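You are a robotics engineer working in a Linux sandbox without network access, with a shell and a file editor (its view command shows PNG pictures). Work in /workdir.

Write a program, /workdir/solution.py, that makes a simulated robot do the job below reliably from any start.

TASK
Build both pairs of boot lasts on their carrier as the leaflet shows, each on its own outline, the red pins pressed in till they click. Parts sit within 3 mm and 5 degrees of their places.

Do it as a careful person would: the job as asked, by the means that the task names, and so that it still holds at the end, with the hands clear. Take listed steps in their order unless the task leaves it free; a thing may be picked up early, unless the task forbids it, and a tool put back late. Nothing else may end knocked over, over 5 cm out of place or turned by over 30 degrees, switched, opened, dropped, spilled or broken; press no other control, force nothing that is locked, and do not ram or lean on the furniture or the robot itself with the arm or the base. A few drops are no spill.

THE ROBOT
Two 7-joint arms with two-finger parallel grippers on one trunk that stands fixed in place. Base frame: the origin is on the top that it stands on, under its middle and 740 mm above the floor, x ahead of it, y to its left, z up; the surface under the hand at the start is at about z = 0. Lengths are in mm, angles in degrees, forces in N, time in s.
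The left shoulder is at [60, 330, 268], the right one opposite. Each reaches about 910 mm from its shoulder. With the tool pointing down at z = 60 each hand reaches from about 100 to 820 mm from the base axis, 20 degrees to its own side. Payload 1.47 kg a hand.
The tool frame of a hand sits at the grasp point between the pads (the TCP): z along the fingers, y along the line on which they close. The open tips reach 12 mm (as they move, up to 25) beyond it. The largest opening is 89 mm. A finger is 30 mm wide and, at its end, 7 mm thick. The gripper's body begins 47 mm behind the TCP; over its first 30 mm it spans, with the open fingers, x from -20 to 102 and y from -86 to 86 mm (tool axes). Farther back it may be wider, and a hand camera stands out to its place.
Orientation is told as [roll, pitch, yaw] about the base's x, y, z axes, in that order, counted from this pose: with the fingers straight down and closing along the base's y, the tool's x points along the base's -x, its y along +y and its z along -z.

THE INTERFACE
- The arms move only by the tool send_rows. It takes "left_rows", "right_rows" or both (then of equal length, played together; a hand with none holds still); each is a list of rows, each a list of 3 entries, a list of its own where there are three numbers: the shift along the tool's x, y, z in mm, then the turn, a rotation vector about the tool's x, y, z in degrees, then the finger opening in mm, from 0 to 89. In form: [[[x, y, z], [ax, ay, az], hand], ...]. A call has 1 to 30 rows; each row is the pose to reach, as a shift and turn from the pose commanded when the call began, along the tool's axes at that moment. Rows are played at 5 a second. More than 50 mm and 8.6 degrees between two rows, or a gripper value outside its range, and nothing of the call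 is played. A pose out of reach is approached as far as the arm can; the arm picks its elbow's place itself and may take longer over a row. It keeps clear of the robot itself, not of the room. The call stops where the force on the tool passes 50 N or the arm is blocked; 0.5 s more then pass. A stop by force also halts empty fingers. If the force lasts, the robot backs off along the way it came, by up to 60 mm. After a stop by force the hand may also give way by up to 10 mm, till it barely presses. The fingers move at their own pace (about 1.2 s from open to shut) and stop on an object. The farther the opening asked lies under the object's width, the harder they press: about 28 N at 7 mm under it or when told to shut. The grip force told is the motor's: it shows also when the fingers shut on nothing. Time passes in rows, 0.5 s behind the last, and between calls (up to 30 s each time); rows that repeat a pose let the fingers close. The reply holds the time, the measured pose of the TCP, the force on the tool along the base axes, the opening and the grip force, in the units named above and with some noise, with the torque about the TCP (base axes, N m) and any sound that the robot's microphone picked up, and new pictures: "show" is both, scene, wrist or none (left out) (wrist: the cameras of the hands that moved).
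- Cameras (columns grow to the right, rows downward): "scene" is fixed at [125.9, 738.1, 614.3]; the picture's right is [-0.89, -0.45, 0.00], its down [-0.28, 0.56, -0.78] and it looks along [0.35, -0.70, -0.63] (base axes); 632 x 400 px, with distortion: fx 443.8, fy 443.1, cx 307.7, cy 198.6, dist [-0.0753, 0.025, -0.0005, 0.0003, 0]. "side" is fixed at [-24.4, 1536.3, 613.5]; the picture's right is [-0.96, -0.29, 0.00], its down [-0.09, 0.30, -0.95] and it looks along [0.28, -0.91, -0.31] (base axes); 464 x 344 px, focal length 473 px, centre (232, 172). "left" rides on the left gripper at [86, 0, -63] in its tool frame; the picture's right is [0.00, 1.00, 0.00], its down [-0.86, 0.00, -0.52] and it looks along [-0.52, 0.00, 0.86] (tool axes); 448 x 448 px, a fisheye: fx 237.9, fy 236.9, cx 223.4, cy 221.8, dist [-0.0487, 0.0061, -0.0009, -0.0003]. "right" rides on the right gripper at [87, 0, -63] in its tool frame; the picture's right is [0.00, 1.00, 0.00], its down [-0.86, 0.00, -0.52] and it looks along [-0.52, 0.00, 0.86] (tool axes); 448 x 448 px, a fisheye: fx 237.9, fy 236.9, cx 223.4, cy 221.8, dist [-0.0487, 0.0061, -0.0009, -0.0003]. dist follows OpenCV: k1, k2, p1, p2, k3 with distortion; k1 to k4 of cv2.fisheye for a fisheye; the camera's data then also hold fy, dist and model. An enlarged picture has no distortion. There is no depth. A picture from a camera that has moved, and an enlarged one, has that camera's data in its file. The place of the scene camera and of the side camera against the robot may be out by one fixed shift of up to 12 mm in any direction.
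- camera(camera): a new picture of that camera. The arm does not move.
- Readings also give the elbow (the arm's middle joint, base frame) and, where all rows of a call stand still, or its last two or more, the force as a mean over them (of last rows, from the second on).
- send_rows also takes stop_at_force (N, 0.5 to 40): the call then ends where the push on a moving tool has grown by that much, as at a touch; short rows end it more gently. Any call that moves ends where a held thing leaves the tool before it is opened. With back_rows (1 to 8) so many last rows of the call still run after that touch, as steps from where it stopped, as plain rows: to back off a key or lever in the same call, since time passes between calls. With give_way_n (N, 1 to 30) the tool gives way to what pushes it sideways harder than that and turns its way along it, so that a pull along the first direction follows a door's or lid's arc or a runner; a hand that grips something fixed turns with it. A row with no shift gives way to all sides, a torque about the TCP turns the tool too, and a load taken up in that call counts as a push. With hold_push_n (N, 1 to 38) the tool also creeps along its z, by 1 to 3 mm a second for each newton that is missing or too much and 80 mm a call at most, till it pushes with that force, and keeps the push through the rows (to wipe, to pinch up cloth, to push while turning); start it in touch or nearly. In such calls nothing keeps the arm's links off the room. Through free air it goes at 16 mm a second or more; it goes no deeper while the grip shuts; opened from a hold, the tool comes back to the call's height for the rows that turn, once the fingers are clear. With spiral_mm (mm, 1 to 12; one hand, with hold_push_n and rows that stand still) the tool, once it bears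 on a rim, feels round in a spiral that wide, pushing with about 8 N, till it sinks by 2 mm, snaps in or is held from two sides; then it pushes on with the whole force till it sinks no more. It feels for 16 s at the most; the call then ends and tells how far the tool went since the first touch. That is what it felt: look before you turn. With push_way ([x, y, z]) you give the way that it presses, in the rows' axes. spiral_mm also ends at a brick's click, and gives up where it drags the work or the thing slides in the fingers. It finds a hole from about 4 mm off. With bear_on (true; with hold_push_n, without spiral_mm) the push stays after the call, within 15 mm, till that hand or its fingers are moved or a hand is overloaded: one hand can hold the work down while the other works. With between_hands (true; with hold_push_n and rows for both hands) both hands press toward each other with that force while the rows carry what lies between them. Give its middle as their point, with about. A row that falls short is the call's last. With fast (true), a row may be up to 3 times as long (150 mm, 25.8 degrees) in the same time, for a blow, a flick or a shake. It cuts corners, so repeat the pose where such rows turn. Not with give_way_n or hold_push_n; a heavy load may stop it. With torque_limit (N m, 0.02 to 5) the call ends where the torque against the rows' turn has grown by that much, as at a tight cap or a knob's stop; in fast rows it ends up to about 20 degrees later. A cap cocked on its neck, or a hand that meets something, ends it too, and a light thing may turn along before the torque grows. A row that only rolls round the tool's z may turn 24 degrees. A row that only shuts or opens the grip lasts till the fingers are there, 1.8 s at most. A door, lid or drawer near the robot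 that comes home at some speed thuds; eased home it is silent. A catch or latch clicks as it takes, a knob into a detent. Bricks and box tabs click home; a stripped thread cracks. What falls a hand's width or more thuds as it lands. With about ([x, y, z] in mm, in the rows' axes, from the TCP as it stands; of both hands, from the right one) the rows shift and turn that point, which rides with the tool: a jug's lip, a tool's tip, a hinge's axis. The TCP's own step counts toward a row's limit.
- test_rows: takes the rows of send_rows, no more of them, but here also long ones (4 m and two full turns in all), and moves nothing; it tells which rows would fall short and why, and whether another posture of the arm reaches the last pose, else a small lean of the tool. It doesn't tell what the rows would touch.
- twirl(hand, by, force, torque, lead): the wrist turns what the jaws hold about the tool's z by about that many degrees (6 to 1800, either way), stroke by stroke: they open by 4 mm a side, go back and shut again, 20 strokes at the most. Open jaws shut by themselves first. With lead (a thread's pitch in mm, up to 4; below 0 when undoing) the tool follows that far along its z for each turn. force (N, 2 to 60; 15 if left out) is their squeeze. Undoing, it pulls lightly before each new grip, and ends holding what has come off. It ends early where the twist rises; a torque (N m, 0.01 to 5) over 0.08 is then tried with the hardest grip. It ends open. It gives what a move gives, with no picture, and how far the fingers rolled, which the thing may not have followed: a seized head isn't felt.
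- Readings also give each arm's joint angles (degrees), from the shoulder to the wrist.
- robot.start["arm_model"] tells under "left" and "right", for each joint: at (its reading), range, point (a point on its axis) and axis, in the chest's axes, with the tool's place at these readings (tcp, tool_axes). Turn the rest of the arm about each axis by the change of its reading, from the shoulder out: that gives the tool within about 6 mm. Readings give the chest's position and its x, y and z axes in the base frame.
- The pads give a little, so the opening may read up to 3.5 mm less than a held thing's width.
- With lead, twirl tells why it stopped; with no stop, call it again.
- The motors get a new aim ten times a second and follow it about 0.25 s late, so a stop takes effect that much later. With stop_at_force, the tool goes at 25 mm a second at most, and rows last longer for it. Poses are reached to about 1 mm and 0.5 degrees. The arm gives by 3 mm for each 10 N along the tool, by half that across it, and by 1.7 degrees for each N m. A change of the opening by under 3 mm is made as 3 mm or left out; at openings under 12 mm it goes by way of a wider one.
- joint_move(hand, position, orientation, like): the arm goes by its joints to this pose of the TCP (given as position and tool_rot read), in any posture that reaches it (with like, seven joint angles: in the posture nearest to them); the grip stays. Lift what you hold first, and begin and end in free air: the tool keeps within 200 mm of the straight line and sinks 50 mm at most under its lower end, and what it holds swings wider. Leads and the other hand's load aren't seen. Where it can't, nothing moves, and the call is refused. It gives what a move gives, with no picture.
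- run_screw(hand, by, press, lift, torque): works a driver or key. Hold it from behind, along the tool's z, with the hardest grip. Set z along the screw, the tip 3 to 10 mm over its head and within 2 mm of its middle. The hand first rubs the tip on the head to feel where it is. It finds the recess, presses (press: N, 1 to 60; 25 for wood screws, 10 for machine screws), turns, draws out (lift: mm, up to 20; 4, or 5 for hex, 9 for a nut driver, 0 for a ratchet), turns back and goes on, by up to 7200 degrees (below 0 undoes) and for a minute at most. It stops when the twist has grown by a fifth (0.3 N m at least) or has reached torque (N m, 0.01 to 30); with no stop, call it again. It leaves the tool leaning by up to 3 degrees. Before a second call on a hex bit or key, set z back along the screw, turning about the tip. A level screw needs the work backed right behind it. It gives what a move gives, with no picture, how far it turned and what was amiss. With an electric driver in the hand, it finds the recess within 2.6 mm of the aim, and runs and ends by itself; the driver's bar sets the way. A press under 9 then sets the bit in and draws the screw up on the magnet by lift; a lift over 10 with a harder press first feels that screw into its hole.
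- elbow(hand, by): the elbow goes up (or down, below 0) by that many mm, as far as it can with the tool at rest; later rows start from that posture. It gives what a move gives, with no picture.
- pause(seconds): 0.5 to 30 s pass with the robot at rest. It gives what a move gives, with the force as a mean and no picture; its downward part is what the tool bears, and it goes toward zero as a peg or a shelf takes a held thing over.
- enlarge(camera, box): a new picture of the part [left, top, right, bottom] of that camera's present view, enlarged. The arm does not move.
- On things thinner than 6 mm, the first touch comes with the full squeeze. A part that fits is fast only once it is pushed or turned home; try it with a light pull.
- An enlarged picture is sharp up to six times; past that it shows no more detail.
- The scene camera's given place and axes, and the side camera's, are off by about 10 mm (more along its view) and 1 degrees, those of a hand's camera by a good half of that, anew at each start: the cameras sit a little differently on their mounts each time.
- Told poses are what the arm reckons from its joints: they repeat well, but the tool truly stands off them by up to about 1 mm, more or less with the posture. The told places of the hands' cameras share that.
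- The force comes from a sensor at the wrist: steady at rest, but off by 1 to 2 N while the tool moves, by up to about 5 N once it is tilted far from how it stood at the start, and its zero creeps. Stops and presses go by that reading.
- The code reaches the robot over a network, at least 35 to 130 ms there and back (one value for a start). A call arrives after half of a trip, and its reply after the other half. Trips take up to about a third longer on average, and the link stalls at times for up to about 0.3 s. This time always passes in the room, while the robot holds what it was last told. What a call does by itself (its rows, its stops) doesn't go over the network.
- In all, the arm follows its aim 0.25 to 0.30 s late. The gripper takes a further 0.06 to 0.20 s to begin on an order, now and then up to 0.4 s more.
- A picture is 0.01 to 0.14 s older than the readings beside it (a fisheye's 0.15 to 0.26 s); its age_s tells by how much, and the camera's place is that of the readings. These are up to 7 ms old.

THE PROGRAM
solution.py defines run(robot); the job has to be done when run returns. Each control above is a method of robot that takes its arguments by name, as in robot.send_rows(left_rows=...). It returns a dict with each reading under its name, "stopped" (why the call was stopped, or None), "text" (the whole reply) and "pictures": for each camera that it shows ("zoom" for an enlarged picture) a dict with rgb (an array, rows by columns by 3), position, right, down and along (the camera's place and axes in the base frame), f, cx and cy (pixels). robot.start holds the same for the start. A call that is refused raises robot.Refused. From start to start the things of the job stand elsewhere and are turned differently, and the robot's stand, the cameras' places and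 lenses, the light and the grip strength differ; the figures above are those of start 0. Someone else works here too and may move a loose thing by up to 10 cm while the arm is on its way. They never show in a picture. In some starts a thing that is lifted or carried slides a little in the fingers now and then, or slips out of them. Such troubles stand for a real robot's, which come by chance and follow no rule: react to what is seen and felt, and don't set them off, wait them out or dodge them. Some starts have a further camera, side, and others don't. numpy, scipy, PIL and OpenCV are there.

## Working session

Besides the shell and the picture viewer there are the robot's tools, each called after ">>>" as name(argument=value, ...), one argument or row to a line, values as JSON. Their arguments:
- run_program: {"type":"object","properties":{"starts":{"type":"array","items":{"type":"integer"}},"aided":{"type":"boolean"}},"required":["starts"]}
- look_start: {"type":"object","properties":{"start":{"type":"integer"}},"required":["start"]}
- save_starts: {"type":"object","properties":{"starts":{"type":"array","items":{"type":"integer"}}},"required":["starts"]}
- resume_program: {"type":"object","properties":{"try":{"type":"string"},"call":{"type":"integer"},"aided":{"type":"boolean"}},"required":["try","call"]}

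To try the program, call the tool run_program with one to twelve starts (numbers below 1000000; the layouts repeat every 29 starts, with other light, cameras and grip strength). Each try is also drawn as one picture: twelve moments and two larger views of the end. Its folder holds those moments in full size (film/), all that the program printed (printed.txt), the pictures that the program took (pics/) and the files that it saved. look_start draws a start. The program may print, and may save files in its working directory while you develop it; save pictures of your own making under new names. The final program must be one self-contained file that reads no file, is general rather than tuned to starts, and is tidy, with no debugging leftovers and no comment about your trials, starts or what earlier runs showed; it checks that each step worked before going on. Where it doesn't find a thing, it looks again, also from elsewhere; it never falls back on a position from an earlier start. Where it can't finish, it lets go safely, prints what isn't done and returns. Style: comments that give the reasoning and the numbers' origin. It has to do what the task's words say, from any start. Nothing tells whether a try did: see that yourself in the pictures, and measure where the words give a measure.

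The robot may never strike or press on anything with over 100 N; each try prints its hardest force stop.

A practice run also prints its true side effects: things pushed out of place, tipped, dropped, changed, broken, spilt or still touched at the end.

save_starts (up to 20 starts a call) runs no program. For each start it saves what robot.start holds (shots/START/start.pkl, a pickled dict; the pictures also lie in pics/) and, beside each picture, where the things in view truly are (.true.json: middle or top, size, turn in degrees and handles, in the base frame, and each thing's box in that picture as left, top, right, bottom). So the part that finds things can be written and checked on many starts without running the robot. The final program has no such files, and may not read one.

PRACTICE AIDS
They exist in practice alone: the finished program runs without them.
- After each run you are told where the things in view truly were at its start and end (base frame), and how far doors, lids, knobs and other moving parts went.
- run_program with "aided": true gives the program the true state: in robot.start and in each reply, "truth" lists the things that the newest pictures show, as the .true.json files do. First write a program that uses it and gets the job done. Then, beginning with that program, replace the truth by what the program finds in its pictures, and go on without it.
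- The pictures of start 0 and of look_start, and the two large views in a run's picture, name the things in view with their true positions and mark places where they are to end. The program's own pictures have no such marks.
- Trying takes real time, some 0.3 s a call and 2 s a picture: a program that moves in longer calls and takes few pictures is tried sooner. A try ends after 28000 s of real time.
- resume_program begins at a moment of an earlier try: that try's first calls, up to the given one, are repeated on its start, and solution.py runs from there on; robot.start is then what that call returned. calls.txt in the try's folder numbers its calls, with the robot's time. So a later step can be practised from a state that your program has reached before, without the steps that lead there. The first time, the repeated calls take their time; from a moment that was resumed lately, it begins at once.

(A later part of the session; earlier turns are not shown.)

```bash
cd /workdir && cat src/c_arm.py src/d_plan.py
```

```text
# ---------------------------------------------------------------- arms

OPEN = 89
NEAREST, FARTHEST = 220, 700    # the upright tool's range from the shoulder, by the arm's links


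class Setback(Exception):
    """A step has not worked, but may do so after another look."""


class Slipped(Setback):
    """The part has left the fingers."""


class Link:
    """The robot, with its latest readings."""

    def __init__(self, robot):
        self.robot, self.readings, self.clicks = robot, dict(robot.start), 0

    def call(self, control, **arguments):
        try:
            reply = getattr(self.robot, control)(**arguments)
        except self.robot.Refused as refusal:
            raise Setback(f"the robot refused: {refusal}") from None
        self.readings.update(reply)
        self.clicks += "click" in str(reply.get("heard"))
        return reply


class Arm:
    def __init__(self, link, side):
        self.link, self.side, self.sign = link, side, 1 if side == "left" else -1
        self.shoulder = np.array([60, 330 * self.sign])
        self.opening = OPEN
        self.lens = link.call("camera", camera=side)["pictures"][side]
        axes = np.column_stack([self.lens[name] for name in ("right", "down", "along")])
        self.mount = inv(self.tool) @ pose(self.lens["position"], turn_of(axes))
        # The gripper's grey body fills the foot of the picture and tells the colour cast.
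        grey = np.median(self.lens["rgb"][-53:-13, 150:300], axis=(0, 1)) + 1
        self.balance = grey.min() / grey

    def read(self, name):
        return np.array(self.link.readings[f"{self.side}_{name}"], float)

    @property
    def tool(self):
        turn = Rotation.from_euler("xyz", self.read("tool_rot"), degrees=True)
        return pose(self.read("position"), turn.as_rotvec(degrees=True)) @ pose(turn=(0, 180, 0))

    @property
    def width(self):
        return float(self.read("grip_width"))

    def reach(self, point):
        return norm(point[:2] - self.shoulder)

    def bearing(self, point):
        x, y = point[:2] - self.shoulder
        return np.degrees(np.arctan2(y, x))

    def strain(self, tool):
        """The cost of a pose for this arm, by its wrist, which lies 247 behind the TCP."""
        wrist = moved(tool, (0, 0, -247))
        reach = self.reach(wrist)
        if reach > FARTHEST or self.reach(tool[:3, 3]) < 150:
            return np.inf
        return ((reach - 430) / 230) ** 4 + (self.bearing(wrist) / 100) ** 2

    def glance(self):
        picture = self.link.call("camera", camera=self.side)["pictures"][self.side]
        return View(picture, self.tool, self.mount, self.width, self.balance)

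    def zoom(self, points, margin):
        """An enlarged picture of these points, with a margin in mm."""
        local = moved(inv(self.tool @ self.mount), points)
        depth = np.maximum(local[:, 2:], 30)
        low, high = ((local[:, :2] - margin) / depth).min(0), ((local[:, :2] + margin) / depth).max(0)
        wanted = np.clip(np.r_[low, high], (-2, -2, -1.8, -1.8), (1.8, 1.8, 2, 2))
        lens = self.lens
        matrix = np.array([[lens["f"], 0, lens["cx"]], [0, lens["fy"], lens["cy"]], [0, 0, 1]])

        def misfit(box):    # the enlargement spans the box's four corners, undistorted
            corners = box[[0, 1, 2, 1, 0, 3, 2, 3]].reshape(4, 1, 2)
            flat = cv2.fisheye.undistortPoints(corners, matrix, np.array(lens["dist"]))[:, 0]
            return np.r_[flat.min(0), flat.max(0)] - wanted

        last = lens["rgb"].shape[0] - 1
        box = least_squares(misfit, last / 2 + 0.8 * lens["f"] * np.arctan(wanted)).x
        middle = np.clip((box[:2] + box[2:]) / 2, 20, last - 20)
        half = np.maximum((box[2:] - box[:2]) / 2, 20)
        box = np.clip(np.r_[middle - half, middle + half], 0, last).round().astype(int)
        reply = self.link.call("enlarge", camera=self.side, box=box.tolist())
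        return View(reply["pictures"]["zoom"], self.tool, self.mount, self.width, self.balance)

    def play(self, frames, **options):
        """Sends these tool poses as rows. Returns whether they were played without a stop."""
        while frames:
            steps = [inv(self.tool) @ frame for frame in frames[:30]]
            # A rotation vector flips at half a turn, so a call ends short of that.
            count = next((n for n, step in enumerate(steps) if norm(turn_of(step)) > 170), 30)
            rows = [[step[:3, 3].tolist(), turn_of(step).tolist(), float(self.opening)]
                    for step in steps[:count]]
            stopped = self.link.call("send_rows", **{self.side + "_rows": rows}, **options)["stopped"]
            if stopped and "left the tool" in stopped:
                raise Slipped("the part slipped out of the fingers")
            if stopped or (frames[count:] and not close(self.tool, frames[count - 1], 8, 1.5)):
                return False
            frames = frames[count:]
        return True

    def way(self, start, end, step, spin=None):
        """Rows from one pose to another, eased at both ends and bent round the arm's own foot."""
        if spin is None:
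            spin = wrapped(heading(end) - heading(start))
        lean = turn_of(inv(start) @ pose(turn=(0, 0, -spin)) @ end)
        line = segment(start[:3, 3], end[:3, 3] + 1e-6, 100)
        out = line[:, :2] - self.shoulder
        reach = norm(out, axis=1)
        least = np.linspace(min(reach[0], NEAREST + 20), min(reach[-1], NEAREST + 20), 101)
        line[:, :2] = self.shoulder + unit(out) * np.maximum(reach, least)[:, None]
        line = evenly(line, 100)
        rows = max(100 * norm(line[1] - line[0]) / step, (abs(spin) + norm(lean)) / 7)
        count = int(np.ceil(rows)) + (2 if rows > 1 else 0)
        pace = np.minimum(np.minimum(np.arange(count), np.arange(count)[::-1]) + 1, 3)
        frames = []
        for share in np.cumsum(pace) / pace.sum():
            frame = pose(turn=(0, 0, spin * share)) @ start @ pose(turn=lean * share)
            frame[:3, 3] = [np.interp(100 * share, range(101), column) for column in line.T]
            frames.append(frame)
        return frames

    def move(self, target, step=30, **options):
        return self.play(self.way(self.tool, target, step) + [target], **options)

    def travel(self, target, height):
        """Up to that height of the TCP, across and down, turning the way that the wrist can."""
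        for attempt in range(3):
            start = self.tool
            spin = wrapped(heading(target) - heading(start))
            spin += self.sign * (wrapped(self.wrist_at(target)) - self.wrist_at(target))
            up, over = (at_height(frame, max(frame[2, 3], height)) for frame in (start, target))
            frames = self.way(up, over, 36, spin)
            if up[2, 3] > start[2, 3]:
                frames = self.way(start, up, 30) + frames
            if over[2, 3] > target[2, 3]:
                frames += self.way(over, target, 30)
            self.play(frames + [target])
            if close(self.tool, target, 4, 2):
                return
            if self.link.readings["stopped"]:
                break
            if attempt == 1:
                self.straighten(at_height(target, max(target[2, 3], height + 60)))
        raise Setback(f"the {self.side} hand cannot get there")

    def wrist_at(self, target):
        """What the last joint would come to, turning the short way; it ends at 175 degrees."""
        spin = wrapped(heading(target) - heading(self.tool))
        swing = wrapped(self.bearing(target[:3, 3]) - self.bearing(self.tool[:3, 3]))
        return self.read("joint angles")[6] + self.sign * (spin - swing)

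    def straighten(self, target):
        """Goes there by the joints, with the elbow upright; the tool may sink by 50 on the way."""
        if self.tool[2, 3] < target[2, 3] - 5:
            self.move(at_height(self.tool, target[2, 3]))
        joints = self.read("joint angles")
        joints[::2] = -self.sign * self.bearing(target[:3, 3]), 0, 0, wrapped(self.wrist_at(target))
        turn = Rotation.from_matrix((target @ pose(turn=(0, 180, 0)))[:3, :3])
        self.link.call("joint_move", hand=self.side, position=target[:3, 3].tolist(),
                       orientation=turn.as_euler("xyz", degrees=True).tolist(), like=joints.tolist())

    def set_fingers(self, opening):
        """Opens or shuts, and waits: the fingers start 0.2 to 0.6 s late and do 15 mm a row."""
        self.opening = min(opening, OPEN)
        self.play([self.tool] * 4)


def upright(point, bearing):
    """The tool pointing down, with its camera on the side that has this bearing."""
    return pose(point, (0, 0, bearing)) @ pose(turn=(180, 0, 0))


# ---------------------------------------------------------------- planning grips

# Where the pads may close on a part, best first: along which of its axes, and about which point.
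PINCHES = {
    "heel piece": [("y", (-20, 0, 32)), ("x", (-28, 0, 32)), ("x", (-28, 0, 44)),
                   ("z", (-20, 0, 37))],
    "forepart": [("y", (34, 0, 24)), ("y", (48, 0, 16)), ("z", (24, 12, 15)), ("z", (24, -12, 15))],
    "instep block": [("y", (23, 0, 50)), ("y", (20, 0, 40)), ("x", (17, 0, 40)),
                     ("z", (6, 0, 51))],
    "pin": [("y", (0, 0, 39.5))]}
# Where that point may lie on the pads (tool x, z), best first. A pin's head is taken with a
# corner of the pads, which then clear the instep block or, for a fallen pin, the floor.
PAD_SPOTS = [(0, 6), (0, 13), (-7, 14), (7, 14)]
PIN_PAD_SPOTS = [(-8, 20.5), (8, 20.5), (-11, 21.5), (11, 21.5), (0, 20.5)]
# Slants (which way is up) from which a part that is let go on the table settles on its sole.
# Its weight then lies at least 10 degrees inside the edge on which it stands.
SLANTS = {
    "heel piece": [(0, 0.12, 0.99), (0, -0.12, 0.99), (-0.3, 0, 0.95), (0.25, 0, 0.97)],
    "forepart": [(0, 0.6, 0.8), (0, -0.6, 0.8), (0.7, 0, 0.7), (0.88, 0, 0.47), (-0.88, 0, 0.47)],
    "instep block": [(0, 0.42, 0.91), (0, -0.42, 0.91), (-0.7, 0, 0.7), (0.42, 0, 0.91)],
    "pin": []}
STEEPEST = 62       # beyond this lean the hand's body comes down to the table
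SECOND_GRIP = 6     # the cost of setting a part down and taking it anew; a lean of 35 costs 1
Grasp = namedtuple("Grasp", "hold width cost")      # hold: the part's pose in the tool frame


def grasps_on(shape):
    """Every way of closing the fingers on the part in which only the pads touch it."""
    closing = {"x": (0, 0, 90), "y": (0, 0, 0), "z": (90, 0, 0)}
    spots = PIN_PAD_SPOTS if shape.kind == "pin" else PAD_SPOTS
    grasps = []
    for rank, (axis, point) in enumerate(PINCHES[shape.kind]):
        for flip, roll, spot in np.ndindex(2, 48, len(spots)):
            tool = (pose(point, closing[axis]) @ pose(turn=(180 * flip, 0, 0))
                    @ pose(turn=(0, 7.5 * roll, 0)) @ pose((-spots[spot][0], 0, -spots[spot][1])))
            x, y, z = moved(inv(tool), shape.cloud).T
            between = y[(abs(x) < 15) & (z > -14) & (z < 23)]
            tool, width = tool @ pose((0, (between.min() + between.max()) / 2, 0)), np.ptp(between)
            if not hand_meets(tool, width + 5, shape.cloud, 1.5):
                # The camera sees more edges from the toe's side than from the round heel's.
                grasps.append(Grasp(inv(tool), width, 0.4 * rank + 0.3 * spot + (1 - tool[0, 0]) / 2))
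    return grasps


def alike(shape, frame):
    """The poses that come to the same as this one: a pin may be turned about its axis."""
    if shape.kind != "pin":
        return [frame]
    if tilt(frame) > 10:    # the pads are to close level
        frame = frame @ pose(turn=(0, 0, np.degrees(np.arctan2(frame[2, 1], frame[2, 0]))))
    return [frame @ pose(turn=(0, 0, turn)) for turn in range(0, 360, 30)]


def lowest(shape, frame):
    return (shape.corners @ frame[2, :3]).min() + frame[2, 3]


def above_floor(tool, width, floor):
    """Whether the pads clear the floor, and the rest of the hand also a tray's rim."""
    for opening in (width, min(width + 18, OPEN)):
        heights = moved(tool, hand_corners(opening))[:, 2] - floor
        if heights[:80].min() < 0.5 or heights[80:].min() < 14:
            return False
    return True


def lean_cost(tool):
    return (lean(tool) / 35) ** 2 if lean(tool) < STEEPEST else np.inf


def layings(shape, hold, width):
    """(Cost, tool pose) of the ways to set the held part down on the table, at the origin."""
    ways = []
    for up in RESTS[shape.kind] + SLANTS[shape.kind]:
        if shape.kind == "pin" and up[2] == 1 or hold[2, :3] @ up > -0.4:
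            continue
        frame = righted(up) @ pose(-shape.centre)
        tool = raised(frame, -lowest(shape, frame)) @ inv(hold)
        if up in SLANTS[shape.kind]:
            still_to_do = SECOND_GRIP + 3 * (1.1 - up[2])
        else:       # one more grip from upright, two from a side, three from upside down
            still_to_do = SECOND_GRIP * (1 if up[2] == 1 else 4 if up[2] > -0.5 else 7)
        if above_floor(tool, width, 2):
            ways.append((still_to_do + lean_cost(tool), tool))
    return sorted(ways, key=lambda way: way[0])


def cheapest(options, surcharge):
    """The best of the (cost, ...) options; the slow surcharge is reckoned only while it matters."""
    best = (np.inf,)
    for cost, *option in sorted(options, key=lambda option: option[0]):
        if cost >= best[0]:
            break
        cost += surcharge(*option)
        if cost < best[0]:
            best = (cost, *option)
    return best


class Bench:
    """What is known of the table: where the things are and where there is room."""
    CELL = 10
    GRID = np.moveaxis(np.mgrid[-200:1000:CELL, -1000:1000:CELL, 0:1], 0, -1)[:, :, 0].astype(float)

    def __init__(self):
        self.carrier = Thing(Carrier(), None)
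        self.loose, self.holders, self.built = [], [], {}       # built: by (kind, seat)
        self.held = None
        self.bare = np.zeros(self.GRID.shape[:2], bool)         # where green table was seen
        self.flat = self.bare.copy()                            # that, the trays and the carrier
        self.heights = np.zeros(self.bare.shape)
        self.letdowns = []                                      # tool poses that have not worked

    def things(self, but=None):
        return [thing for thing in (self.carrier, *self.loose, *self.holders, *self.built.values(),
                                    self.held) if thing not in (None, but)]

    def map_room(self, view):
        """What is neither table, tray nor carrier may rise as steeply as the leaflet does."""
        points = self.GRID.reshape(-1, 3)
        self.bare |= ((sample(view.mask("green"), view.project(self.GRID)) > 0)
                      & view.shows(points, []).reshape(self.bare.shape))
        self.flat |= self.bare | self.on_carrier(self.GRID, 20)
        for thing in self.loose:
            self.flat |= norm(self.GRID - thing.centre, axis=2) < 80
        self.heights = 1.4 * self.CELL * distance_transform_edt(~self.flat)

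    def on_carrier(self, points, margin):
        local = moved(inv(self.carrier.frame), points)[..., :2]
        return (abs(local) < self.carrier.shape.border[2, :2] + margin).all(-1)

    def move_carrier(self, frame):
        shift = frame @ inv(self.carrier.frame)
        for thing in (self.carrier, *self.built.values()):
            thing.frame = shift @ thing.frame

    def free_spots(self, radius):
        """(Cost, point) of the places on the bare table with that much room."""
        room = self.CELL * distance_transform_edt(self.bare & ~self.on_carrier(self.GRID, 5))
        for thing in self.loose + self.holders:
            room = np.minimum(room, norm((self.GRID - thing.centre)[..., :2], axis=2)
                              - thing.shape.radius)
        room, points = room[::3, ::3], self.GRID[::3, ::3]
        fits = room >= min(radius, room.max())
        return list(zip(np.maximum(90 - room[fits], 0) / 30, points[fits]))

    def hindrance(self, tool, openings, but=None):
        """The cost of the hand's coming down to this pose: infinite if it meets a known thing."""
        points = np.vstack([thing.cloud for thing in self.things(but)])
        points = points[norm(points - tool[:3, 3], axis=1) < 260]
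        if any(hand_meets(backed_off(tool, by), opening, points, 1.2)
               for by in (0, 12, 25, 45) for opening in openings):
            return np.inf
        corners = moved(tool, hand_corners(openings[-1]))
        cells = ((corners - self.GRID[0, 0])[:, :2] / self.CELL).round().astype(int)
        ground = self.heights[tuple(np.clip(cells, 0, np.array(self.bare.shape) - 1).T)]
        return (max((np.minimum(ground, 260) - corners[:, 2]).max(), 0) / 10
                + 2 * sum(close(tool, other, 15, 20) for other in self.letdowns))


def backed_off(tool, by):
    """The pose that much higher, reached as nearly straight up as the pads' plane allows."""
    way = np.array([0, 0, 1]) - tool[2, 1] * tool[:3, 1]
    return pose(by * way / way[2]) @ tool
```

```bash
cd /workdir && cat src/e_job.py dev/debug.py dev/lib.py
```

```text
# ---------------------------------------------------------------- the job

ORDER = ("heel piece", "forepart", "instep block", "pin")       # the leaflet's steps
# How far above home a part meets its peg, slot or hole.
ENTRY = {"heel piece": PEG_TOP, "forepart": 73.5, "instep block": 43.5, "pin": PIN_SHAFT}
CLEAR_Z = 102       # a heel piece on the carrier stands 87 high
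TOUCH = 6           # N; the force reading wanders by 1 to 2 while the tool moves
TRIES = 12          # grips for one seat, counting those that only turn the part over


def log(*a): pass


class Job:
    def __init__(self, robot):
        self.link, self.bench = Link(robot), Bench()
        self.arms = [Arm(self.link, "left"), Arm(self.link, "right")]
        self.arm = None         # the one at work; the other is parked
        self.hold = None        # the held part's pose in the tool frame
        self.grip = 0           # the opening at which it was gripped
        self.parts, shapes = {}, {}
        for kind in ORDER:
            for seat, (colour, foot) in enumerate(Carrier.FEET):
                shape = Pin() if kind == "pin" else Piece(kind, colour, foot * (kind == "forepart"))
                self.parts[kind, seat] = shapes.setdefault(shape.name, shape)
        self.grasps = {shape: grasps_on(shape) for shape in shapes.values()}
        self.last_seen = {}     # for each shape, where a part of it went missing

    def missing(self):
        return (Counter(self.parts.values())
                - Counter(thing.shape for thing in self.bench.things()))

    def lose(self, part):
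        self.last_seen[part.shape] = part.centre * (1, 1, 0)
        if part in self.bench.loose:
            self.bench.loose.remove(part)
        if part is self.bench.held:
            self.bench.held = None

    # ------------------------------------------------------------ getting about

    def clear_height(self, tool):
        """The TCP's height at which the hand, so turned, and what it holds clear everything."""
        low = moved(tool, hand_corners(40))[:, 2].min()
        if self.bench.held:
            low = min(low, lowest(self.bench.held.shape, tool @ self.hold))
        return CLEAR_Z + tool[2, 3] - low

    def above(self, tool):
        return at_height(tool, self.clear_height(tool))

    def travel(self, target):
        way = [self.arm.tool] + self.arm.way(self.arm.tool, target, 100)
        self.arm.travel(target, max(map(self.clear_height, way)))

    def park(self):
        """Out to the arm's own side, where the other arm never comes."""
        self.travel(upright(np.r_[self.arm.shoulder + (250, 190 * self.arm.sign), 260], 0))

    def use(self, arm):
        if arm is not self.arm:
            self.arm = self.arms[arm is self.arms[0]]
            self.park()
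            self.arm = arm

    def viewpoint(self, point, bearing, height):
        """The upright pose at that height whose camera aims at the point, as near as it reaches."""
        tool = upright((0, 0, height), bearing)
        camera = tool @ self.arm.mount
        hit = camera[:3, 3] + camera[:3, 2] * (point[2] - camera[2, 3]) / camera[2, 2]
        place = np.clip((point - hit)[:2], (170, -700), (560, 700))     # off the trunk and the wall
        out = place - self.arm.shoulder
        tool[:2, 3] = self.arm.shoulder + unit(out) * np.clip(norm(out), NEAREST, 740 - height / 2)
        return tool

    # ------------------------------------------------------------ looking

    def refit(self, view, thing, spread, search):
        """Corrects the thing's pose by the picture; returns whether it was found there."""
        frame, share = fit(view, thing.shape, thing.frame, spread, search, self.bench.things(thing))
        if share > GOOD_FIT and thing is self.bench.carrier:
            self.bench.move_carrier(frame)
        elif share > GOOD_FIT:
            thing.frame = frame
        return share > GOOD_FIT

    def spot_carrier(self):
        """Finds the empty carrier, from where the hand is or else from over the table."""
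        carrier = self.bench.carrier
        for side in (None, 100, -100, 350):
            if side is not None:
                self.travel(self.viewpoint(np.array([330, side * self.arm.sign, 0]), 0, 290))
            view = self.arm.glance()
            rough = find_carrier(view, carrier.shape)
            if rough is not None:
                carrier.frame, share = fit(view, carrier.shape, rough, (15, 15, 15, 2, 2, 5), 20)
                if share > GOOD_FIT:
                    return
        raise Setback("the carrier is not to be seen")

    def calibrate(self):
        """Finds how the camera truly sits on the hand, from four views round the carrier."""
        arm, carrier, sightings = self.arm, self.bench.carrier, []
        self.spot_carrier()
        centre = carrier.centre
        for turn, height, aside in ((-130, 210, 60), (-45, 140, -40), (45, 210, -40), (130, 140, 60)):
            self.travel(self.viewpoint(centre + (0, aside * arm.sign, 0),
                                       arm.bearing(centre) + arm.sign * turn, height))
            view = arm.zoom(centre[None], 0.75 * height)
            frame, share = fit(view, carrier.shape, carrier.frame, (15, 15, 15, 2, 2, 5), 24)
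            if share > 0.8:
                sightings.append((view.tool, inv(view.frame) @ frame))
        if len(sightings) == 4:
            mount, frame, misfit = calibrated(arm.mount, sightings, carrier.shape)
            log("cal", arm.side, inv(arm.mount) @ mount, frame, misfit)
            if misfit < 0.8:
                arm.mount, carrier.frame = mount, frame
                return
        raise Setback("the views of the carrier do not agree")

    def follow_carrier(self, view):
        """Finds the carrier again in a wide picture, also if someone has moved it by 10 cm."""
        bench, carrier = self.bench, self.bench.carrier
        was, best, best_share = carrier.frame, carrier.frame, 0.7
        shifts = sorted(np.mgrid[-100:101:25, -100:101:25, -1:2].reshape(3, -1).T * (1, 1, 18),
                        key=norm)
        for x, y, turn in shifts:
            bench.move_carrier(pose((x, y, 0)) @ was @ pose(turn=(0, 0, turn)))
            others = bench.things(carrier)
            if len(visible_edges(view, carrier.shape, carrier.frame, others)[0]) < 50:
                if x == y == turn == 0:
                    break       # too little of it is in this picture to tell
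                continue
            frame, share = fit(view, carrier.shape, carrier.frame, (20, 20, 0.5, 0.1, 0.1, 10),
                               20, others)
            if share > best_share:
                best, best_share = frame, share
            if share > 0.85:
                break
        bench.move_carrier(best)

    def survey(self, point, bearing):
        """Looks down on the table round the point, and brings the list of parts up to date."""
        bench = self.bench
        self.use(min(self.arms, key=lambda arm: arm.reach(point) - 150 * (arm is self.arm)))
        arm, lookout = self.arm, self.viewpoint(point, bearing, 290)
        # A second view from 80 mm aside tells parts from their likenesses up on the leaflet.
        swing = -np.copysign(np.degrees(80 / arm.reach(lookout[:3, 3])), arm.bearing(lookout[:3, 3]))
        self.travel(turned_about(np.r_[arm.shoulder, 0], (0, 0, swing)) @ lookout)
        witness = arm.glance()
        arm.opening = OPEN
        self.travel(lookout)
        wide = arm.glance()
        self.follow_carrier(wide)
        for part in list(bench.loose):
            share = coloured(wide, part, bench.things(part))
            if share is not None and share < 0.85:
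                self.lose(part)
        for colour in ("yellow", "blue", "red"):
            spots = [spot for spot in patches(wide, colour, bench.things())
                     if spot[0] > -30 and abs(spot[1] - point[1]) < 230 and norm(spot - point) < 400]
            spots.sort(key=lambda spot: norm(spot - point))
            views = {}
            for askew, index in np.ndindex(2, min(len(spots), 6)):
                shapes = [shape for shape in self.missing() if shape.colour == colour
                          and (shape in self.last_seen or not askew)]
                if not shapes or askew and (index not in views or norm(spots[index] - point) > 160):
                    continue
                if not askew:
                    views[index] = arm.zoom(spots[index][None], 55 if colour == "red" else 80)
                part = recognise(views[index], spots[index], shapes, bench.things(), askew)
                log("spot", colour, askew, spots[index], part and (part.shape.name, coloured(witness, part, bench.things())), part and part.frame)
                if part and self.is_real(part, witness):
                    self.enlist(part, views.pop(index))
        bench.map_room(witness)
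        bench.map_room(wide)

    def is_real(self, part, witness):
        """Whether the second view bears the part out, and no known thing is in its place."""
        share, core = coloured(witness, part, self.bench.things()), part.cloud[::5]
        return ((share is None or share > 0.7) and lowest(part.shape, part.frame) > -20
                and all(thing.shape.solid(moved(inv(thing.frame), core), -1).mean() < 0.4
                        for thing in self.bench.loose + list(self.bench.built.values())
                        if thing.shape.colour == part.shape.colour))

    def enlist(self, part, view):
        bench = self.bench
        if part.shape.kind == "pin" and tilt(part.frame) < 12 and not bench.on_carrier(part.centre, 0):
            # Only a holder keeps a pin upright, which tells its height better than its size does.
            head = view.on_level(view.project(moved(part.frame, (0, 0, 40))), TRAY_Z + 40)
            part.frame = pose(head - (0, 0, 40))
            bench.holders = [holder for holder in bench.holders
                             if not close(holder.frame, part.frame, 20, 180)]
            bench.holders.append(Thing(Holder(), part.frame))
        bench.loose.append(part)

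    def search(self, shape):
        """Looks for a missing part where it was last seen, then all over the table."""
        def at_hand():
            return any(part.shape is shape for part in self.bench.loose)

        if shape in self.last_seen:
            point = self.last_seen[shape]
            for bearing in (0, 100, -100):
                if shape in self.missing():
                    self.survey(point, bearing)
            del self.last_seen[shape]
        for bearing, x in ((0, 300), (80, 350), (-80, 250)):
            for y in (-550, -300, 0, 300, 550):
                if not at_hand():
                    self.last_seen[shape] = np.array([x, y, 0])
                    self.survey(np.array([x, y, 0]), bearing)
        if not at_hand():
            raise Setback("it is nowhere to be seen")

    def look_at_held(self):
        """Measures how the part lies in the fingers; it may have slid or swung between them."""
        arm, part = self.arm, self.bench.held
        part.frame = arm.tool @ self.hold
        if arm.width < 3:
            raise Slipped("the part slipped out of the fingers")
        view = arm.zoom(part.cloud, 6)
        best, best_share = fit(view, part.shape, part.frame, (2, 2, 2, 4, 4, 4), 3)
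        if best_share < 0.75:
            view = arm.zoom(part.cloud, 20)
            for x, z, swing in np.mgrid[-8:9:8, -6:19:6, -45:46:15].reshape(3, -1).T:
                guess = view.tool @ pose((x, 0, z)) @ turned_about((0, 0, 15), (0, swing, 0))
                frame, share = fit(view, part.shape, guess @ self.hold, (6, 6, 6, 10, 10, 10), 5)
                if share > best_share + 0.03:
                    best, best_share = fit(view, part.shape, frame, (2, 2, 2, 4, 4, 4), 2)
        if best_share < 0.55:   # its top is in the hand's shade, so fewer edges show
            raise Setback("the part is not to be made out in the hand")
        part.frame, self.hold = best, inv(view.tool) @ best
        log("hold", pose(turn=(180, 0, 0)) @ self.hold, arm.width)

    def guide(self, kind, seat):
        """The built part whose slot or hole takes this one."""
        return {"heel piece": None, "pin": ("instep block", seat)}.get(kind, ("heel piece", seat))

    def home(self, kind, seat):
        """The part's place: on its outline, but following the slot or hole that takes it."""
        bench = self.bench
        frame = bench.carrier.frame @ bench.carrier.shape.seats[seat]
        guide = bench.built.get(self.guide(kind, seat))
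        if guide:
            mouth = (HOLE_X, 0, LEDGE_Z) if kind == "pin" else (-4, 0, 70)
            frame = pose(np.r_[moved(guide.frame, mouth)[:2], frame[2, 3] + mouth[2]],
                         (0, 0, heading(guide.frame))) @ pose(np.negative(mouth))
        return frame @ pose((HOLE_X, 0, LEDGE_Z - PIN_SHAFT)) if kind == "pin" else frame

    def peephole(self, over, guide):
        """A pose near this one from which the camera sees the guide past the part in the hand."""
        def merit(tool):
            view = View(self.arm.lens, tool, self.arm.mount, self.arm.width)
            held = Thing(self.bench.held.shape, tool @ self.hold)
            return (min(view.shows(guide.cloud[::4], [held], 2).mean(), 0.9)
                    - norm((tool - over)[:3, 3]) / 1000 - abs(self.arm.reach(tool[:3, 3]) - 400) / 2000
                    - self.bench.hindrance(tool, [self.grip], self.bench.held) / 10)

        return max((pose(guide.frame[:3, :3] @ (back, aside, 0) * (1, 1, 0)) @ over
                    for back in (0, -30, -60) for aside in range(-100, 101, 25)), key=merit)

    def look_at_seat(self, kind, seat):
        """Carries the part to its seat and measures the seat from there."""
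        bench, guide = self.bench, self.bench.built.get(self.guide(kind, seat))
        for _ in range(3):
            over = self.above(self.fitting(self.arm, kind, seat, self.hold, self.grip)[1])
            self.travel(self.peephole(over, guide) if guide else over)
            self.look_at_held()
            if guide:
                # It stands flat on the carrier, so only its place and turn are in doubt.
                found = self.refit(self.arm.zoom(guide.cloud, 8), guide, (3, 3, 0.5, 0.5, 0.5, 3), 4)
            else:
                outline = moved(bench.carrier.frame, bench.carrier.shape.outlines[seat][1])
                found = self.refit(self.arm.zoom(outline, 25), bench.carrier,
                                   (3, 3, 0.5, 0.1, 0.1, 2), 6)
            if found:
                return
            self.follow_carrier(self.arm.glance())
        if guide:
            self.lose(bench.built.pop(self.guide(kind, seat)))
        raise Setback("the seat is not as it was")

    # ------------------------------------------------------------ taking and laying down

    def fitting(self, arm, kind, seat, hold, width):
        """(Cost, tool pose at home) of fitting the part as it is held."""
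< truncated lines 288-364 >
..., 5, 0.7, 0.5, 0.5, 0.1) if standing else (5, 5, 4, 3, 3, 5)
        view = self.arm.zoom(part.cloud, margin)
        if not (self.refit(view, part, spread, 4) or self.refit(view, part, spread, 9)):
            self.lose(part)
            raise Setback("the part is not where it was")

    def close_on(self, part, grasp):
        arm, tool = self.arm, part.frame @ inv(grasp.hold)
        near = backed_off(tool, 45)
        try:
            if not arm.play(arm.way(arm.tool, near, 5) + arm.way(near, tool, 5) + [tool],
                            stop_at_force=TOUCH):
                arm.move(raised(arm.tool, 1))
            self.locate(part, 6)
            # A little short will do, as where a finger rests on a tray's rim.
            if not close(part.frame @ inv(grasp.hold), arm.tool, 4 if grasp.width < 20 else 8, 12):
                raise Setback("the fingers did not get round the part")
            opening = arm.opening
            arm.set_fingers(0)
            log("gripped", grasp.width, arm.width)
            if abs(arm.width - grasp.width) > 5:
                arm.set_fingers(opening)
                self.lose(part)
                raise Setback("the fingers did not close on the part")
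        except Setback:
            arm.move(backed_off(arm.tool, 45))
            raise
        self.bench.loose.remove(part)
        self.bench.held, self.hold, self.grip = part, inv(arm.tool) @ part.frame, arm.width

    def lay_down(self):
        """Sets the held part on the bare table, as nearly upright as this grip allows."""
        arm, bench, part = self.arm, self.bench, self.bench.held
        ways = layings(part.shape, self.hold, self.grip)[:4]
        if not ways:    # then just as it hangs in the upright hand
            tool = upright((0, 0, 0), 0)
            ways = [(0, raised(tool, max(26, -lowest(part.shape, tool @ self.hold))))]
        spots = sorted(bench.free_spots(part.shape.radius + 10), key=lambda spot: spot[0]
                       + arm.strain(upright(spot[1], 0)) + norm(spot[1] - bench.carrier.centre) / 200)
        options = []
        for rank, (_, spot) in enumerate(spots[:20]):
            for (cost, tool), yaw in product(ways, range(0, 360, 30)):
                tool = pose(spot, (0, 0, yaw)) @ tool
                options.append((cost + rank / 20 + arm.strain(tool)
                                + abs(wrapped(arm.wrist_at(tool))) / 200, tool))
        cost, *choice = cheapest(
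            options, lambda tool: bench.hindrance(tool, [min(self.grip + 18, OPEN)], part))
        if not choice:
            raise Setback("there is no room to lay the part down")
        tool, = choice
        log("lay", cost, tool, "part", tool @ self.hold)
        bench.letdowns.append(tool)
        self.travel(self.above(tool))
        near = raised(tool, 8)
        arm.play(arm.way(arm.tool, near, 5) + arm.way(near, raised(tool, -6), 1.5), stop_at_force=4)
        log("laid", inv(tool) @ arm.tool)
        if arm.tool[2, 3] - tool[2, 3] > 25:
            raise Setback("the part did not come down to the table")
        bench.letdowns.pop()
        self.let_go()

    def let_go(self):
        arm, part = self.arm, self.bench.held
        part.frame = arm.tool @ self.hold
        self.lose(part)
        arm.set_fingers(self.grip + 16)
        arm.move(backed_off(arm.tool, 30), 10)

    # ------------------------------------------------------------ fitting

    def insert(self, kind, seat):
        """Lowers the held part into its seat and lets go. Returns False if this grip won't do."""
        arm, entry = self.arm, ENTRY[kind]
        # A dovetail has its play (2 mm) on the side away from the heel.
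        bias = 0.7 if kind in ("forepart", "instep block") else 0
        for ahead, aside in ((0, 0), (0, 0), (1.2, 0), (0, 1.3), (0, -1.3), (-1, 0)):
            self.look_at_seat(kind, seat)
            cost, tool = self.fitting(arm, kind, seat, self.hold, self.grip)
            if cost == np.inf:
                return False
            home = self.home(kind, seat)
            end = tool @ self.hold
            short = end[2, 3] - home[2, 3]

            def at(height, ahead=bias, aside=0):
                return pose(home[:3, :3] @ (ahead, aside, height - short)) @ end @ inv(self.hold)

            def state(tag):
                log(tag, inv(home) @ arm.tool @ self.hold, "F", home[:3, :3].T @ arm.read("wrist_force"), arm.width)

            arm.travel(at(entry + 12), arm.tool[2, 3])
            before = self.hold
            self.look_at_held()
            if not close(before, self.hold, 3, 4):
                continue
            top, inside = (at(entry + height, bias + ahead, aside) for height in (7, -7))
            free = arm.play(arm.way(arm.tool, top, 3) + arm.way(top, inside, 1.5) + [inside],
                            stop_at_force=TOUCH); state("in")
            self.look_at_held()     # caught on the rim, it may swing in the grip at little force
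            if free and close(arm.tool, at(entry - 7), 3.5, 4):
                break
            arm.move(raised(arm.tool, 20), 5)
        else:
            raise Setback("the part does not find its way in")
        # The instep block keeps back against the heel, to pass the forepart's step.
        low = at(short + 3, bias * (kind == "forepart"))
        frames = arm.way(arm.tool, low, 4)
        if kind == "instep block":
            frames = arm.way(arm.tool, raised(low, 15), 4) + arm.way(raised(low, 15), low, 2)
        if not short:
            frames += arm.way(low, raised(low, -10), 1)
        arm.play(frames, stop_at_force=12); state("home")
        part, self.bench.held = self.bench.held, None
        part.frame = arm.tool @ self.hold
        self.bench.loose.append(part)
        arm.set_fingers(self.grip + 8)
        return True

    def settle(self, kind, seat, part):
        """Presses a part that is in its seat the rest of the way, and checks that it is home."""
        arm, bench, pressed = self.arm, self.bench, False
        for _ in range(4):
            home = self.home(kind, seat)
            self.travel(upright(np.r_[moved(home, PRESS_AT[kind])[:2], 135], heading(home)))
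            view = arm.zoom(np.vstack([part.cloud, moved(home, part.shape.corners)]), 8)
            share, part.frame = max(
                (fit(view, part.shape, raised(home, height), (1.5, 1.5, 4, 1.5, 1.5, 1.5), 4,
                     bench.things(part))[::-1] for height in range(0, int(ENTRY[kind]), 5)),
                key=lambda result: result[0])
            off = part.centre - moved(home, part.shape.centre)
            log("settle", share, inv(home) @ part.frame, self.link.clicks)
            if share < GOOD_FIT or norm(off[:2]) > 5:
                break
            if off[2] < 2.2 and (kind != "pin" or pressed):
                bench.loose.remove(part)
                bench.built[kind, seat] = part
                return
            pressed = self.press(kind, raised(home, off[2]), home)
        self.lose(part)
        raise Setback("the part is not home")

    def press(self, kind, frame, home):
        """Pushes with the shut fingertips, harder till it clicks. Returns whether it went home."""
        arm = self.arm
        arm.set_fingers(0)
        touch, deepest = (upright(moved(at, PRESS_AT[kind]) + (0, 0, fingertip(0)), heading(home))
                          for at in (frame, raised(home, -16)))
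        arm.move(raised(touch, 6), 5, stop_at_force=TOUCH)
        clicks = self.link.clicks
        for force in (22, 40) if kind == "pin" else (20,):
            arm.move(deepest, 1, stop_at_force=force)
            log("pressed", force, arm.tool[2, 3] - deepest[2, 3] - 16, arm.read("wrist_force"), self.link.clicks - clicks)
            if self.link.clicks > clicks:
                break
        arm.move(raised(arm.tool, 30))
        arm.opening = 50
        return True

    def build(self, kind, seat):
        """One try at one seat; it may get no further than turning the part over."""
        bench, shape = self.bench, self.parts[kind, seat]
        self.search(shape)
        home = self.home(kind, seat)
        parts = [part for part in bench.loose if part.shape is shape]
        for part in parts:
            if tilt(part.frame) < 8 and norm((part.centre - moved(home, shape.centre))[:2]) < 3:
                return self.settle(kind, seat, part)
        # What has fallen on the carrier goes first, as it may be in the way.
        strays = [part for part in parts if bench.on_carrier(part.centre, 10)]
        if not (strays and self.pick(strays, (kind, seat)) or self.pick(parts, (kind, seat))):
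            raise Setback("the fingers cannot get at the part")
        part = bench.held
        if self.fitting(self.arm, kind, seat, self.hold, self.grip)[0] < np.inf and self.insert(kind, seat):
            self.settle(kind, seat, part)
        else:
            self.travel(self.above(self.arm.tool))
            self.look_at_held()
            self.lay_down()

    def attempt(self, name, step, *arguments):
        try:
            step(*arguments)
            return True
        except Setback as setback:
            log("SETBACK", name, setback)
            if self.bench.held and (isinstance(setback, Slipped) or self.arm.width < 3):
                self.bench.held.frame = self.arm.tool @ self.hold
                self.lose(self.bench.held)
            return False

    def work(self):
        bench = self.bench
        for arm in self.arms:
            self.use(arm)
            if not any(self.attempt("calibration", self.calibrate) for _ in range(4)):
                return
            # The trays flank the carrier.
            self.attempt("survey", self.survey, bench.carrier.centre + (-60, 290 * arm.sign, 0), 0)
        tries = Counter()
        while True:
            todo = [task for task in self.parts if task not in bench.built]
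            due = [task for task in todo if task[0] == todo[0][0] and tries[task] < TRIES]
            if not due:
                return
            tries[due[0]] += 1
            name = self.parts[due[0]].name
            log("=====", due[0], name, tries[due[0]])
            self.attempt(name, self.build, *due[0])
            for _ in range(4):
                if bench.held:
                    self.attempt(name, self.lay_down)
            if bench.held:
                return


PRESS_AT = {"heel piece": (-22, 0, 74), "forepart": (22, 0, DECK_Z), "instep block": (18, 0, 73),
            "pin": (8, 0, PIN_LENGTH)}


def run(robot):
    job = Job(robot)
    job.work()
    job.attempt("parking", job.park)
    for task, shape in job.parts.items():
        if task not in job.bench.built:
            print(f"Not done: the {shape.name} of last {task[1] + 1}")
            break


# ======== dev only
import time as _time, traceback as _tb
np.set_printoptions(precision=1,suppress=True,linewidth=200)
_L=dict(f=None,n=0,t=0,pic=0,inrec=False)
def _fmt(a):
    if isinstance(a,np.ndarray) and a.shape==(4,4): return f"{a[:3,3]}r{Rotation.from_matrix(a[:3,:3]).as_euler('xyz',degrees=True)}"
    if isinstance(a,float): return f"{a:.2f}"
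    return str(a)
def log(*a): _L['f'].write(f"{_L['n']:3d} {_L['t']:6.1f} "+' '.join(map(_fmt,a))+'\n'); _L['f'].flush()
_call=Link.call
def _c(self,control,**kw):
    r=_call(self,control,**kw); _L['n']+=1; _L['t']=self.readings['time_s']
    if r.get('stopped'): log('   STOP',r['stopped'][:90])
    if control=='send_rows':
        h='left' if 'left_rows' in kw else 'right'
        if len(kw[h+'_rows'])>12 and 'stop_at_force' not in kw: log('   J',h,r[h+'_joint angles'],r[h+'_position'],r[h+'_tool_rot'])
    for line in r['text'].split('\n'):
        if control not in('enlarge','camera') and not line.startswith(('left_','right_','chest','time_s','stopped in','left joints allow','right joints allow','every row')): log('   TEXT',line[:400])
    if 0:
      for line in r['text'].split('\n'):
        if any(w in line.lower() for w in('sound','click','thud','heard','crack')): log('   SOUND',line[:200],[k for k in r if 'sound' in k])
    return r
Link.call=_c
def _save(view,shape,frame,others,tag):
    im=view.rgb.copy()
    if shape is not None:
        p,w=visible_edges(view,shape,frame,others)
        for u in view.project(moved(frame,p)): cv2.circle(im,tuple((u*16).round().astype(int).tolist()),12,(255,0,255),-1,cv2.LINE_AA,4)
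    _L['pic']+=1; cv2.imwrite(f"o{_L['n']:03d}_{_L['pic']}_{tag}.jpg",im[:,:,::-1],[1,80])
_fit=fit
def fit(view,shape,guess,spread,search,others=()):
    f,s=_fit(view,shape,guess,spread,search,others)
    view.nf=getattr(view,'nf',0)+1
    if not _L['inrec'] and (view.nf==1 or s>view.top+.05):
        view.top=s
        log('   fit',shape.name,f"{s:.2f}",inv(guess)@f); _save(view,shape,f,others,f"{shape.kind[:4]}_{s:.2f}")
    return f,s
_rec=recognise
def recognise(view,spot,shapes,things,askew):
    _L['inrec']=True
    try: t=_rec(view,spot,shapes,things,askew)
    finally: _L['inrec']=False
    _save(view,t and t.shape,t and t.frame,things,'rec')
    if _L['t']>100 and not askew: _dump(view,things,spot=spot,shapes=[s.name for s in shapes])
    return t
def _dump(view,things,**kw):
    import pickle
    d={k:v for k,v in view.__dict__.items() if k not in('rgb','hsv','blurs','masks')}
    pickle.dump(dict(view=d,png=cv2.imencode('.png',view.rgb)[1],things=[(getattr(t.shape,'name','holder'),t.frame) for t in things],**kw),open(f"v{_L['n']:03d}.pkl",'wb'))
_run=run
def run(robot):
    _L.update(f=open('log.txt','w'),n=0,t=0,pic=0); t=_time.time()
    try: _run(robot)
    except Exception: log(_tb.format_exc()); print('EXC',_tb.format_exc().split('\n')[-2])
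    print('real',round(_time.time()-t),'calls',_L['n'],'sim',_L['t'])
# loads the program's pieces for offline tests
import sys,glob,pickle,time,re
sys.path.insert(0,'/workdir/dev')
for _f in sorted(glob.glob('/workdir/src/*.py')): exec(compile(open(_f).read(),_f,'exec'))
from vis import load,mont
np.set_printoptions(precision=2,suppress=True,linewidth=170)
def told(c):
    M=np.eye(4); U,_,W=np.linalg.svd(np.array([c['right'],c['down'],c['along']]).T); M[:3,:3]=U@W; M[:3,3]=c['position']; return M
def oldview(l,D):
    tool=np.eye(4); tool[:3,3],tool[:3,:3]=l['pose']
    v=View(l['pic'],tool,inv(tool)@told(l['pic'])@D,l['w']); v.tag=l['tag']; return v
def overlay(v,things,others=(),sc=1,im=None,col=(255,0,255)):
    if im is None: im=cv2.resize(v.rgb,None,fx=sc,fy=sc,interpolation=cv2.INTER_CUBIC)
    for t in things:
        p,w=visible_edges(v,t.shape,t.frame,[o for o in list(things)+list(others) if o is not t])
        for u in (v.project(moved(t.frame,p))+.5)*sc-.5: cv2.circle(im,tuple((u*16).round().astype(int).tolist()),12,col,-1,cv2.LINE_AA,4)
    return im
SH={c:[Piece('heel piece',c),Piece('instep block',c),Piece('forepart',c,'left'),Piece('forepart',c,'right')] for c in('yellow','blue')}; SH['red']=[Pin()]
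CAR=Carrier()
def desc(f): return f"{f[:3,3]} yaw {heading(f):.1f} tilt {tilt(f):.1f}"
```

```bash
cd /workdir && sed -n 283,368p src/e_job.py; cat dev/t5.py; ls runs; df -h /workdir | tail -1; du -sh runs shots
```

```text
    # ------------------------------------------------------------ taking and laying down

    def fitting(self, arm, kind, seat, hold, width):
        """(Cost, tool pose at home) of fitting the part as it is held."""
        def surcharge(tool):
            return self.bench.hindrance(tool, [width, width + 8], self.bench.held)

        tools = [frame @ inv(hold) for frame in alike(self.parts[kind, seat], self.home(kind, seat))]
        options = [(lean_cost(tool) + arm.strain(tool), tool) for tool in tools if lean(tool) < 46]
        if kind == "pin":   # a pin may be let go part way in, as it is pressed anyway
            options += [(cost + short / 3, raised(tool, short))
                        for cost, tool in options for short in (8, 16)]
        return (cheapest(options, surcharge) + (tools[0],))[:2]

    def choose_grasp(self, parts, task):
        """(Cost, arm, part, tool pose, grasp) of the best way to take one of these parts."""
        shape, bench, outlooks = parts[0].shape, self.bench, {}

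        def surcharge(arm, part, tool, grasp):
            floor = max(lowest(shape, part.frame), 0) + 2 * (shape.kind != "pin")
            if not above_floor(tool, grasp.width, min(floor, CARRIER_Z + 2)):
                return np.inf
            cost = self.approach(part, tool, grasp)[0]
            key = arm, id(grasp)
            if cost < np.inf and key not in outlooks:
                ways = layings(shape, grasp.hold, grasp.width)
                if task:
                    bench.loose.remove(part)
                    ways.append(self.fitting(arm, *task, grasp.hold, grasp.width))
                    bench.loose.append(part)
                outlooks[key] = min((way[0] for way in ways), default=np.inf)
            return cost + outlooks.get(key, 0)

        options = []
        for part in parts:
            for frame in alike(shape, part.frame):
                for grasp in self.grasps[shape]:
                    tool = frame @ inv(grasp.hold)
                    if lean(tool) < STEEPEST and abs(tool[2, 1]) < 0.7:
                        options += [(grasp.cost + lean_cost(tool) + 4 * tool[2, 1] ** 2
                                     + arm.strain(tool) + 0.1 * (arm is not self.arm),
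                                     arm, part, tool, grasp) for arm in self.arms]
        return cheapest(options, surcharge)

    def approach(self, part, tool, grasp):
        """(Cost, opening) for coming down on the part: 9 mm to spare a side, or 4 if cramped."""
        return cheapest([(0, min(grasp.width + 18, OPEN)), (1, grasp.width + 8)],
                        lambda opening: self.bench.hindrance(tool, [grasp.width, opening], part))

    def pick(self, parts, task):
        """Takes one of the parts. Returns False, without moving, if the fingers reach none."""
        for _ in range(3):
            cost, *choice = self.choose_grasp(parts, task)
            if not choice:
                return False
            arm, part, tool, grasp = choice
            log("grasp", cost, arm.side, part.frame, "tool", tool, "hold", grasp.hold, grasp.width)
            part.frame = tool @ grasp.hold
            opening = self.approach(part, tool, grasp)[1]
            self.bench.letdowns.append(tool)    # until it has worked
            self.use(arm)
            arm.opening = min(opening + 20, OPEN)
            over = raised(self.above(backed_off(tool, 45)), 8)
            if abs(arm.read("joint angles")[2]) > 30:   # rows let the elbow wander to a joint's end
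                self.travel(raised(over, 50))
                arm.straighten(raised(over, 50))
            self.travel(over)
            self.locate(part, 12)
            if close(part.frame @ inv(grasp.hold), tool, 5, 6):
                break
            self.bench.letdowns.pop()
        else:
            raise Setback("the part does not keep its place")
        arm.opening = opening
        self.close_on(part, grasp)
        self.bench.letdowns.pop()
        return True

    def locate(self, part, margin):
        standing = part.shape.kind == "pin" and tilt(part.frame) < 3
        spread = (5, 5, 0.7, 0.5, 0.5, 0.1) if standing else (5, 5, 4, 3, 3, 5)
        view = self.arm.zoom(part.cloud, margin)
        if not (self.refit(view, part, spread, 4) or self.refit(view, part, spread, 9)):
            self.lose(part)
            raise Setback("the part is not where it was")
from lib import *
import json
res={c:[] for c in('yellow','blue','red','white','tray')}; G=[]
for n in list(range(0,48)):
    s=pickle.load(open(f'../shots/{n}/start.pkl','rb'))
    for h in('left','right'):
        tr=json.load(open(f'../shots/{n}/pics/000_{h}.true.json'))['things']
        tool=np.eye(4); tool[:3,3]=s[h+'_position']; tool[:3,:3]=Rotation.from_euler('xyz',s[h+'_tool_rot'],degrees=True).as_matrix()@np.diag([-1,1,-1])
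        v=View(s['pictures'][h],tool,inv(tool)@told(s['pictures'][h]),89)
        b=v.rgb[395:435,150:300].reshape(-1,3).astype(float); body=np.median(b,0)
        c=[t for t in tr if t['name']=='last carrier']
        if not c: continue
        C=pose((*c[0]['centre'][:2],12),(0,0,c[0]['yaw'])); P=moved(C,np.array([(x,y,0) for x in(-80,0,80,-150,150) for y in range(-70,0,5)])); P=P[v.shows(P,[])]
        w=sample(v.rgb,v.project(P)[None])[0].astype(float); w=w[w.max(1)<250]; w=np.median(w,0) if len(w)>5 else np.ones(3)*np.nan
        G.append(np.r_[body/body[1],w/w[1],body[1],w[1]])
        for t in tr:
            col=t['name'].split()[0]
            if col in HUES and col!='red' and norm(np.array(t['centre'])-v.eye)<420:
                l,tp,r,bt=np.clip(t['box'],0,447); px=v.rgb[tp:bt,l:r].reshape(-1,3).astype(float)
                if len(px)<300: continue
                o=[]
                for g in(np.ones(3),body.min()/body):
                    hs=cv2.cvtColor((px*g).astype(np.uint8)[None],cv2.COLOR_RGB2HSV)[0]; o.append(hs)
                m=(abs(o[1][:,0].astype(int)-HUES[col][0])<14)&(o[1][:,1]>70)
                if m.sum()>100: res[col].append(np.r_[np.median(o[0][m],0),np.median(o[1][m],0)])
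G=np.array(G); print(G[np.argsort(G[:,0]/G[:,2])][::6]); r=G[:,3:6]/G[:,:3]; print('white/body',np.nanpercentile(r,[2,50,98],axis=0))
for c in('yellow','blue'): print(c,np.percentile(res[c],[0,2,50,98,100],axis=0))
003_start0
004_start0
005_start0
006_start1
008_start1
009_start0
010_start0
010_start3
011_start3
012_start3
012_start5
013_start3
013_start5
/dev/vda        252G  1.9G   80G   3% /
202M	runs
173M	shots
```

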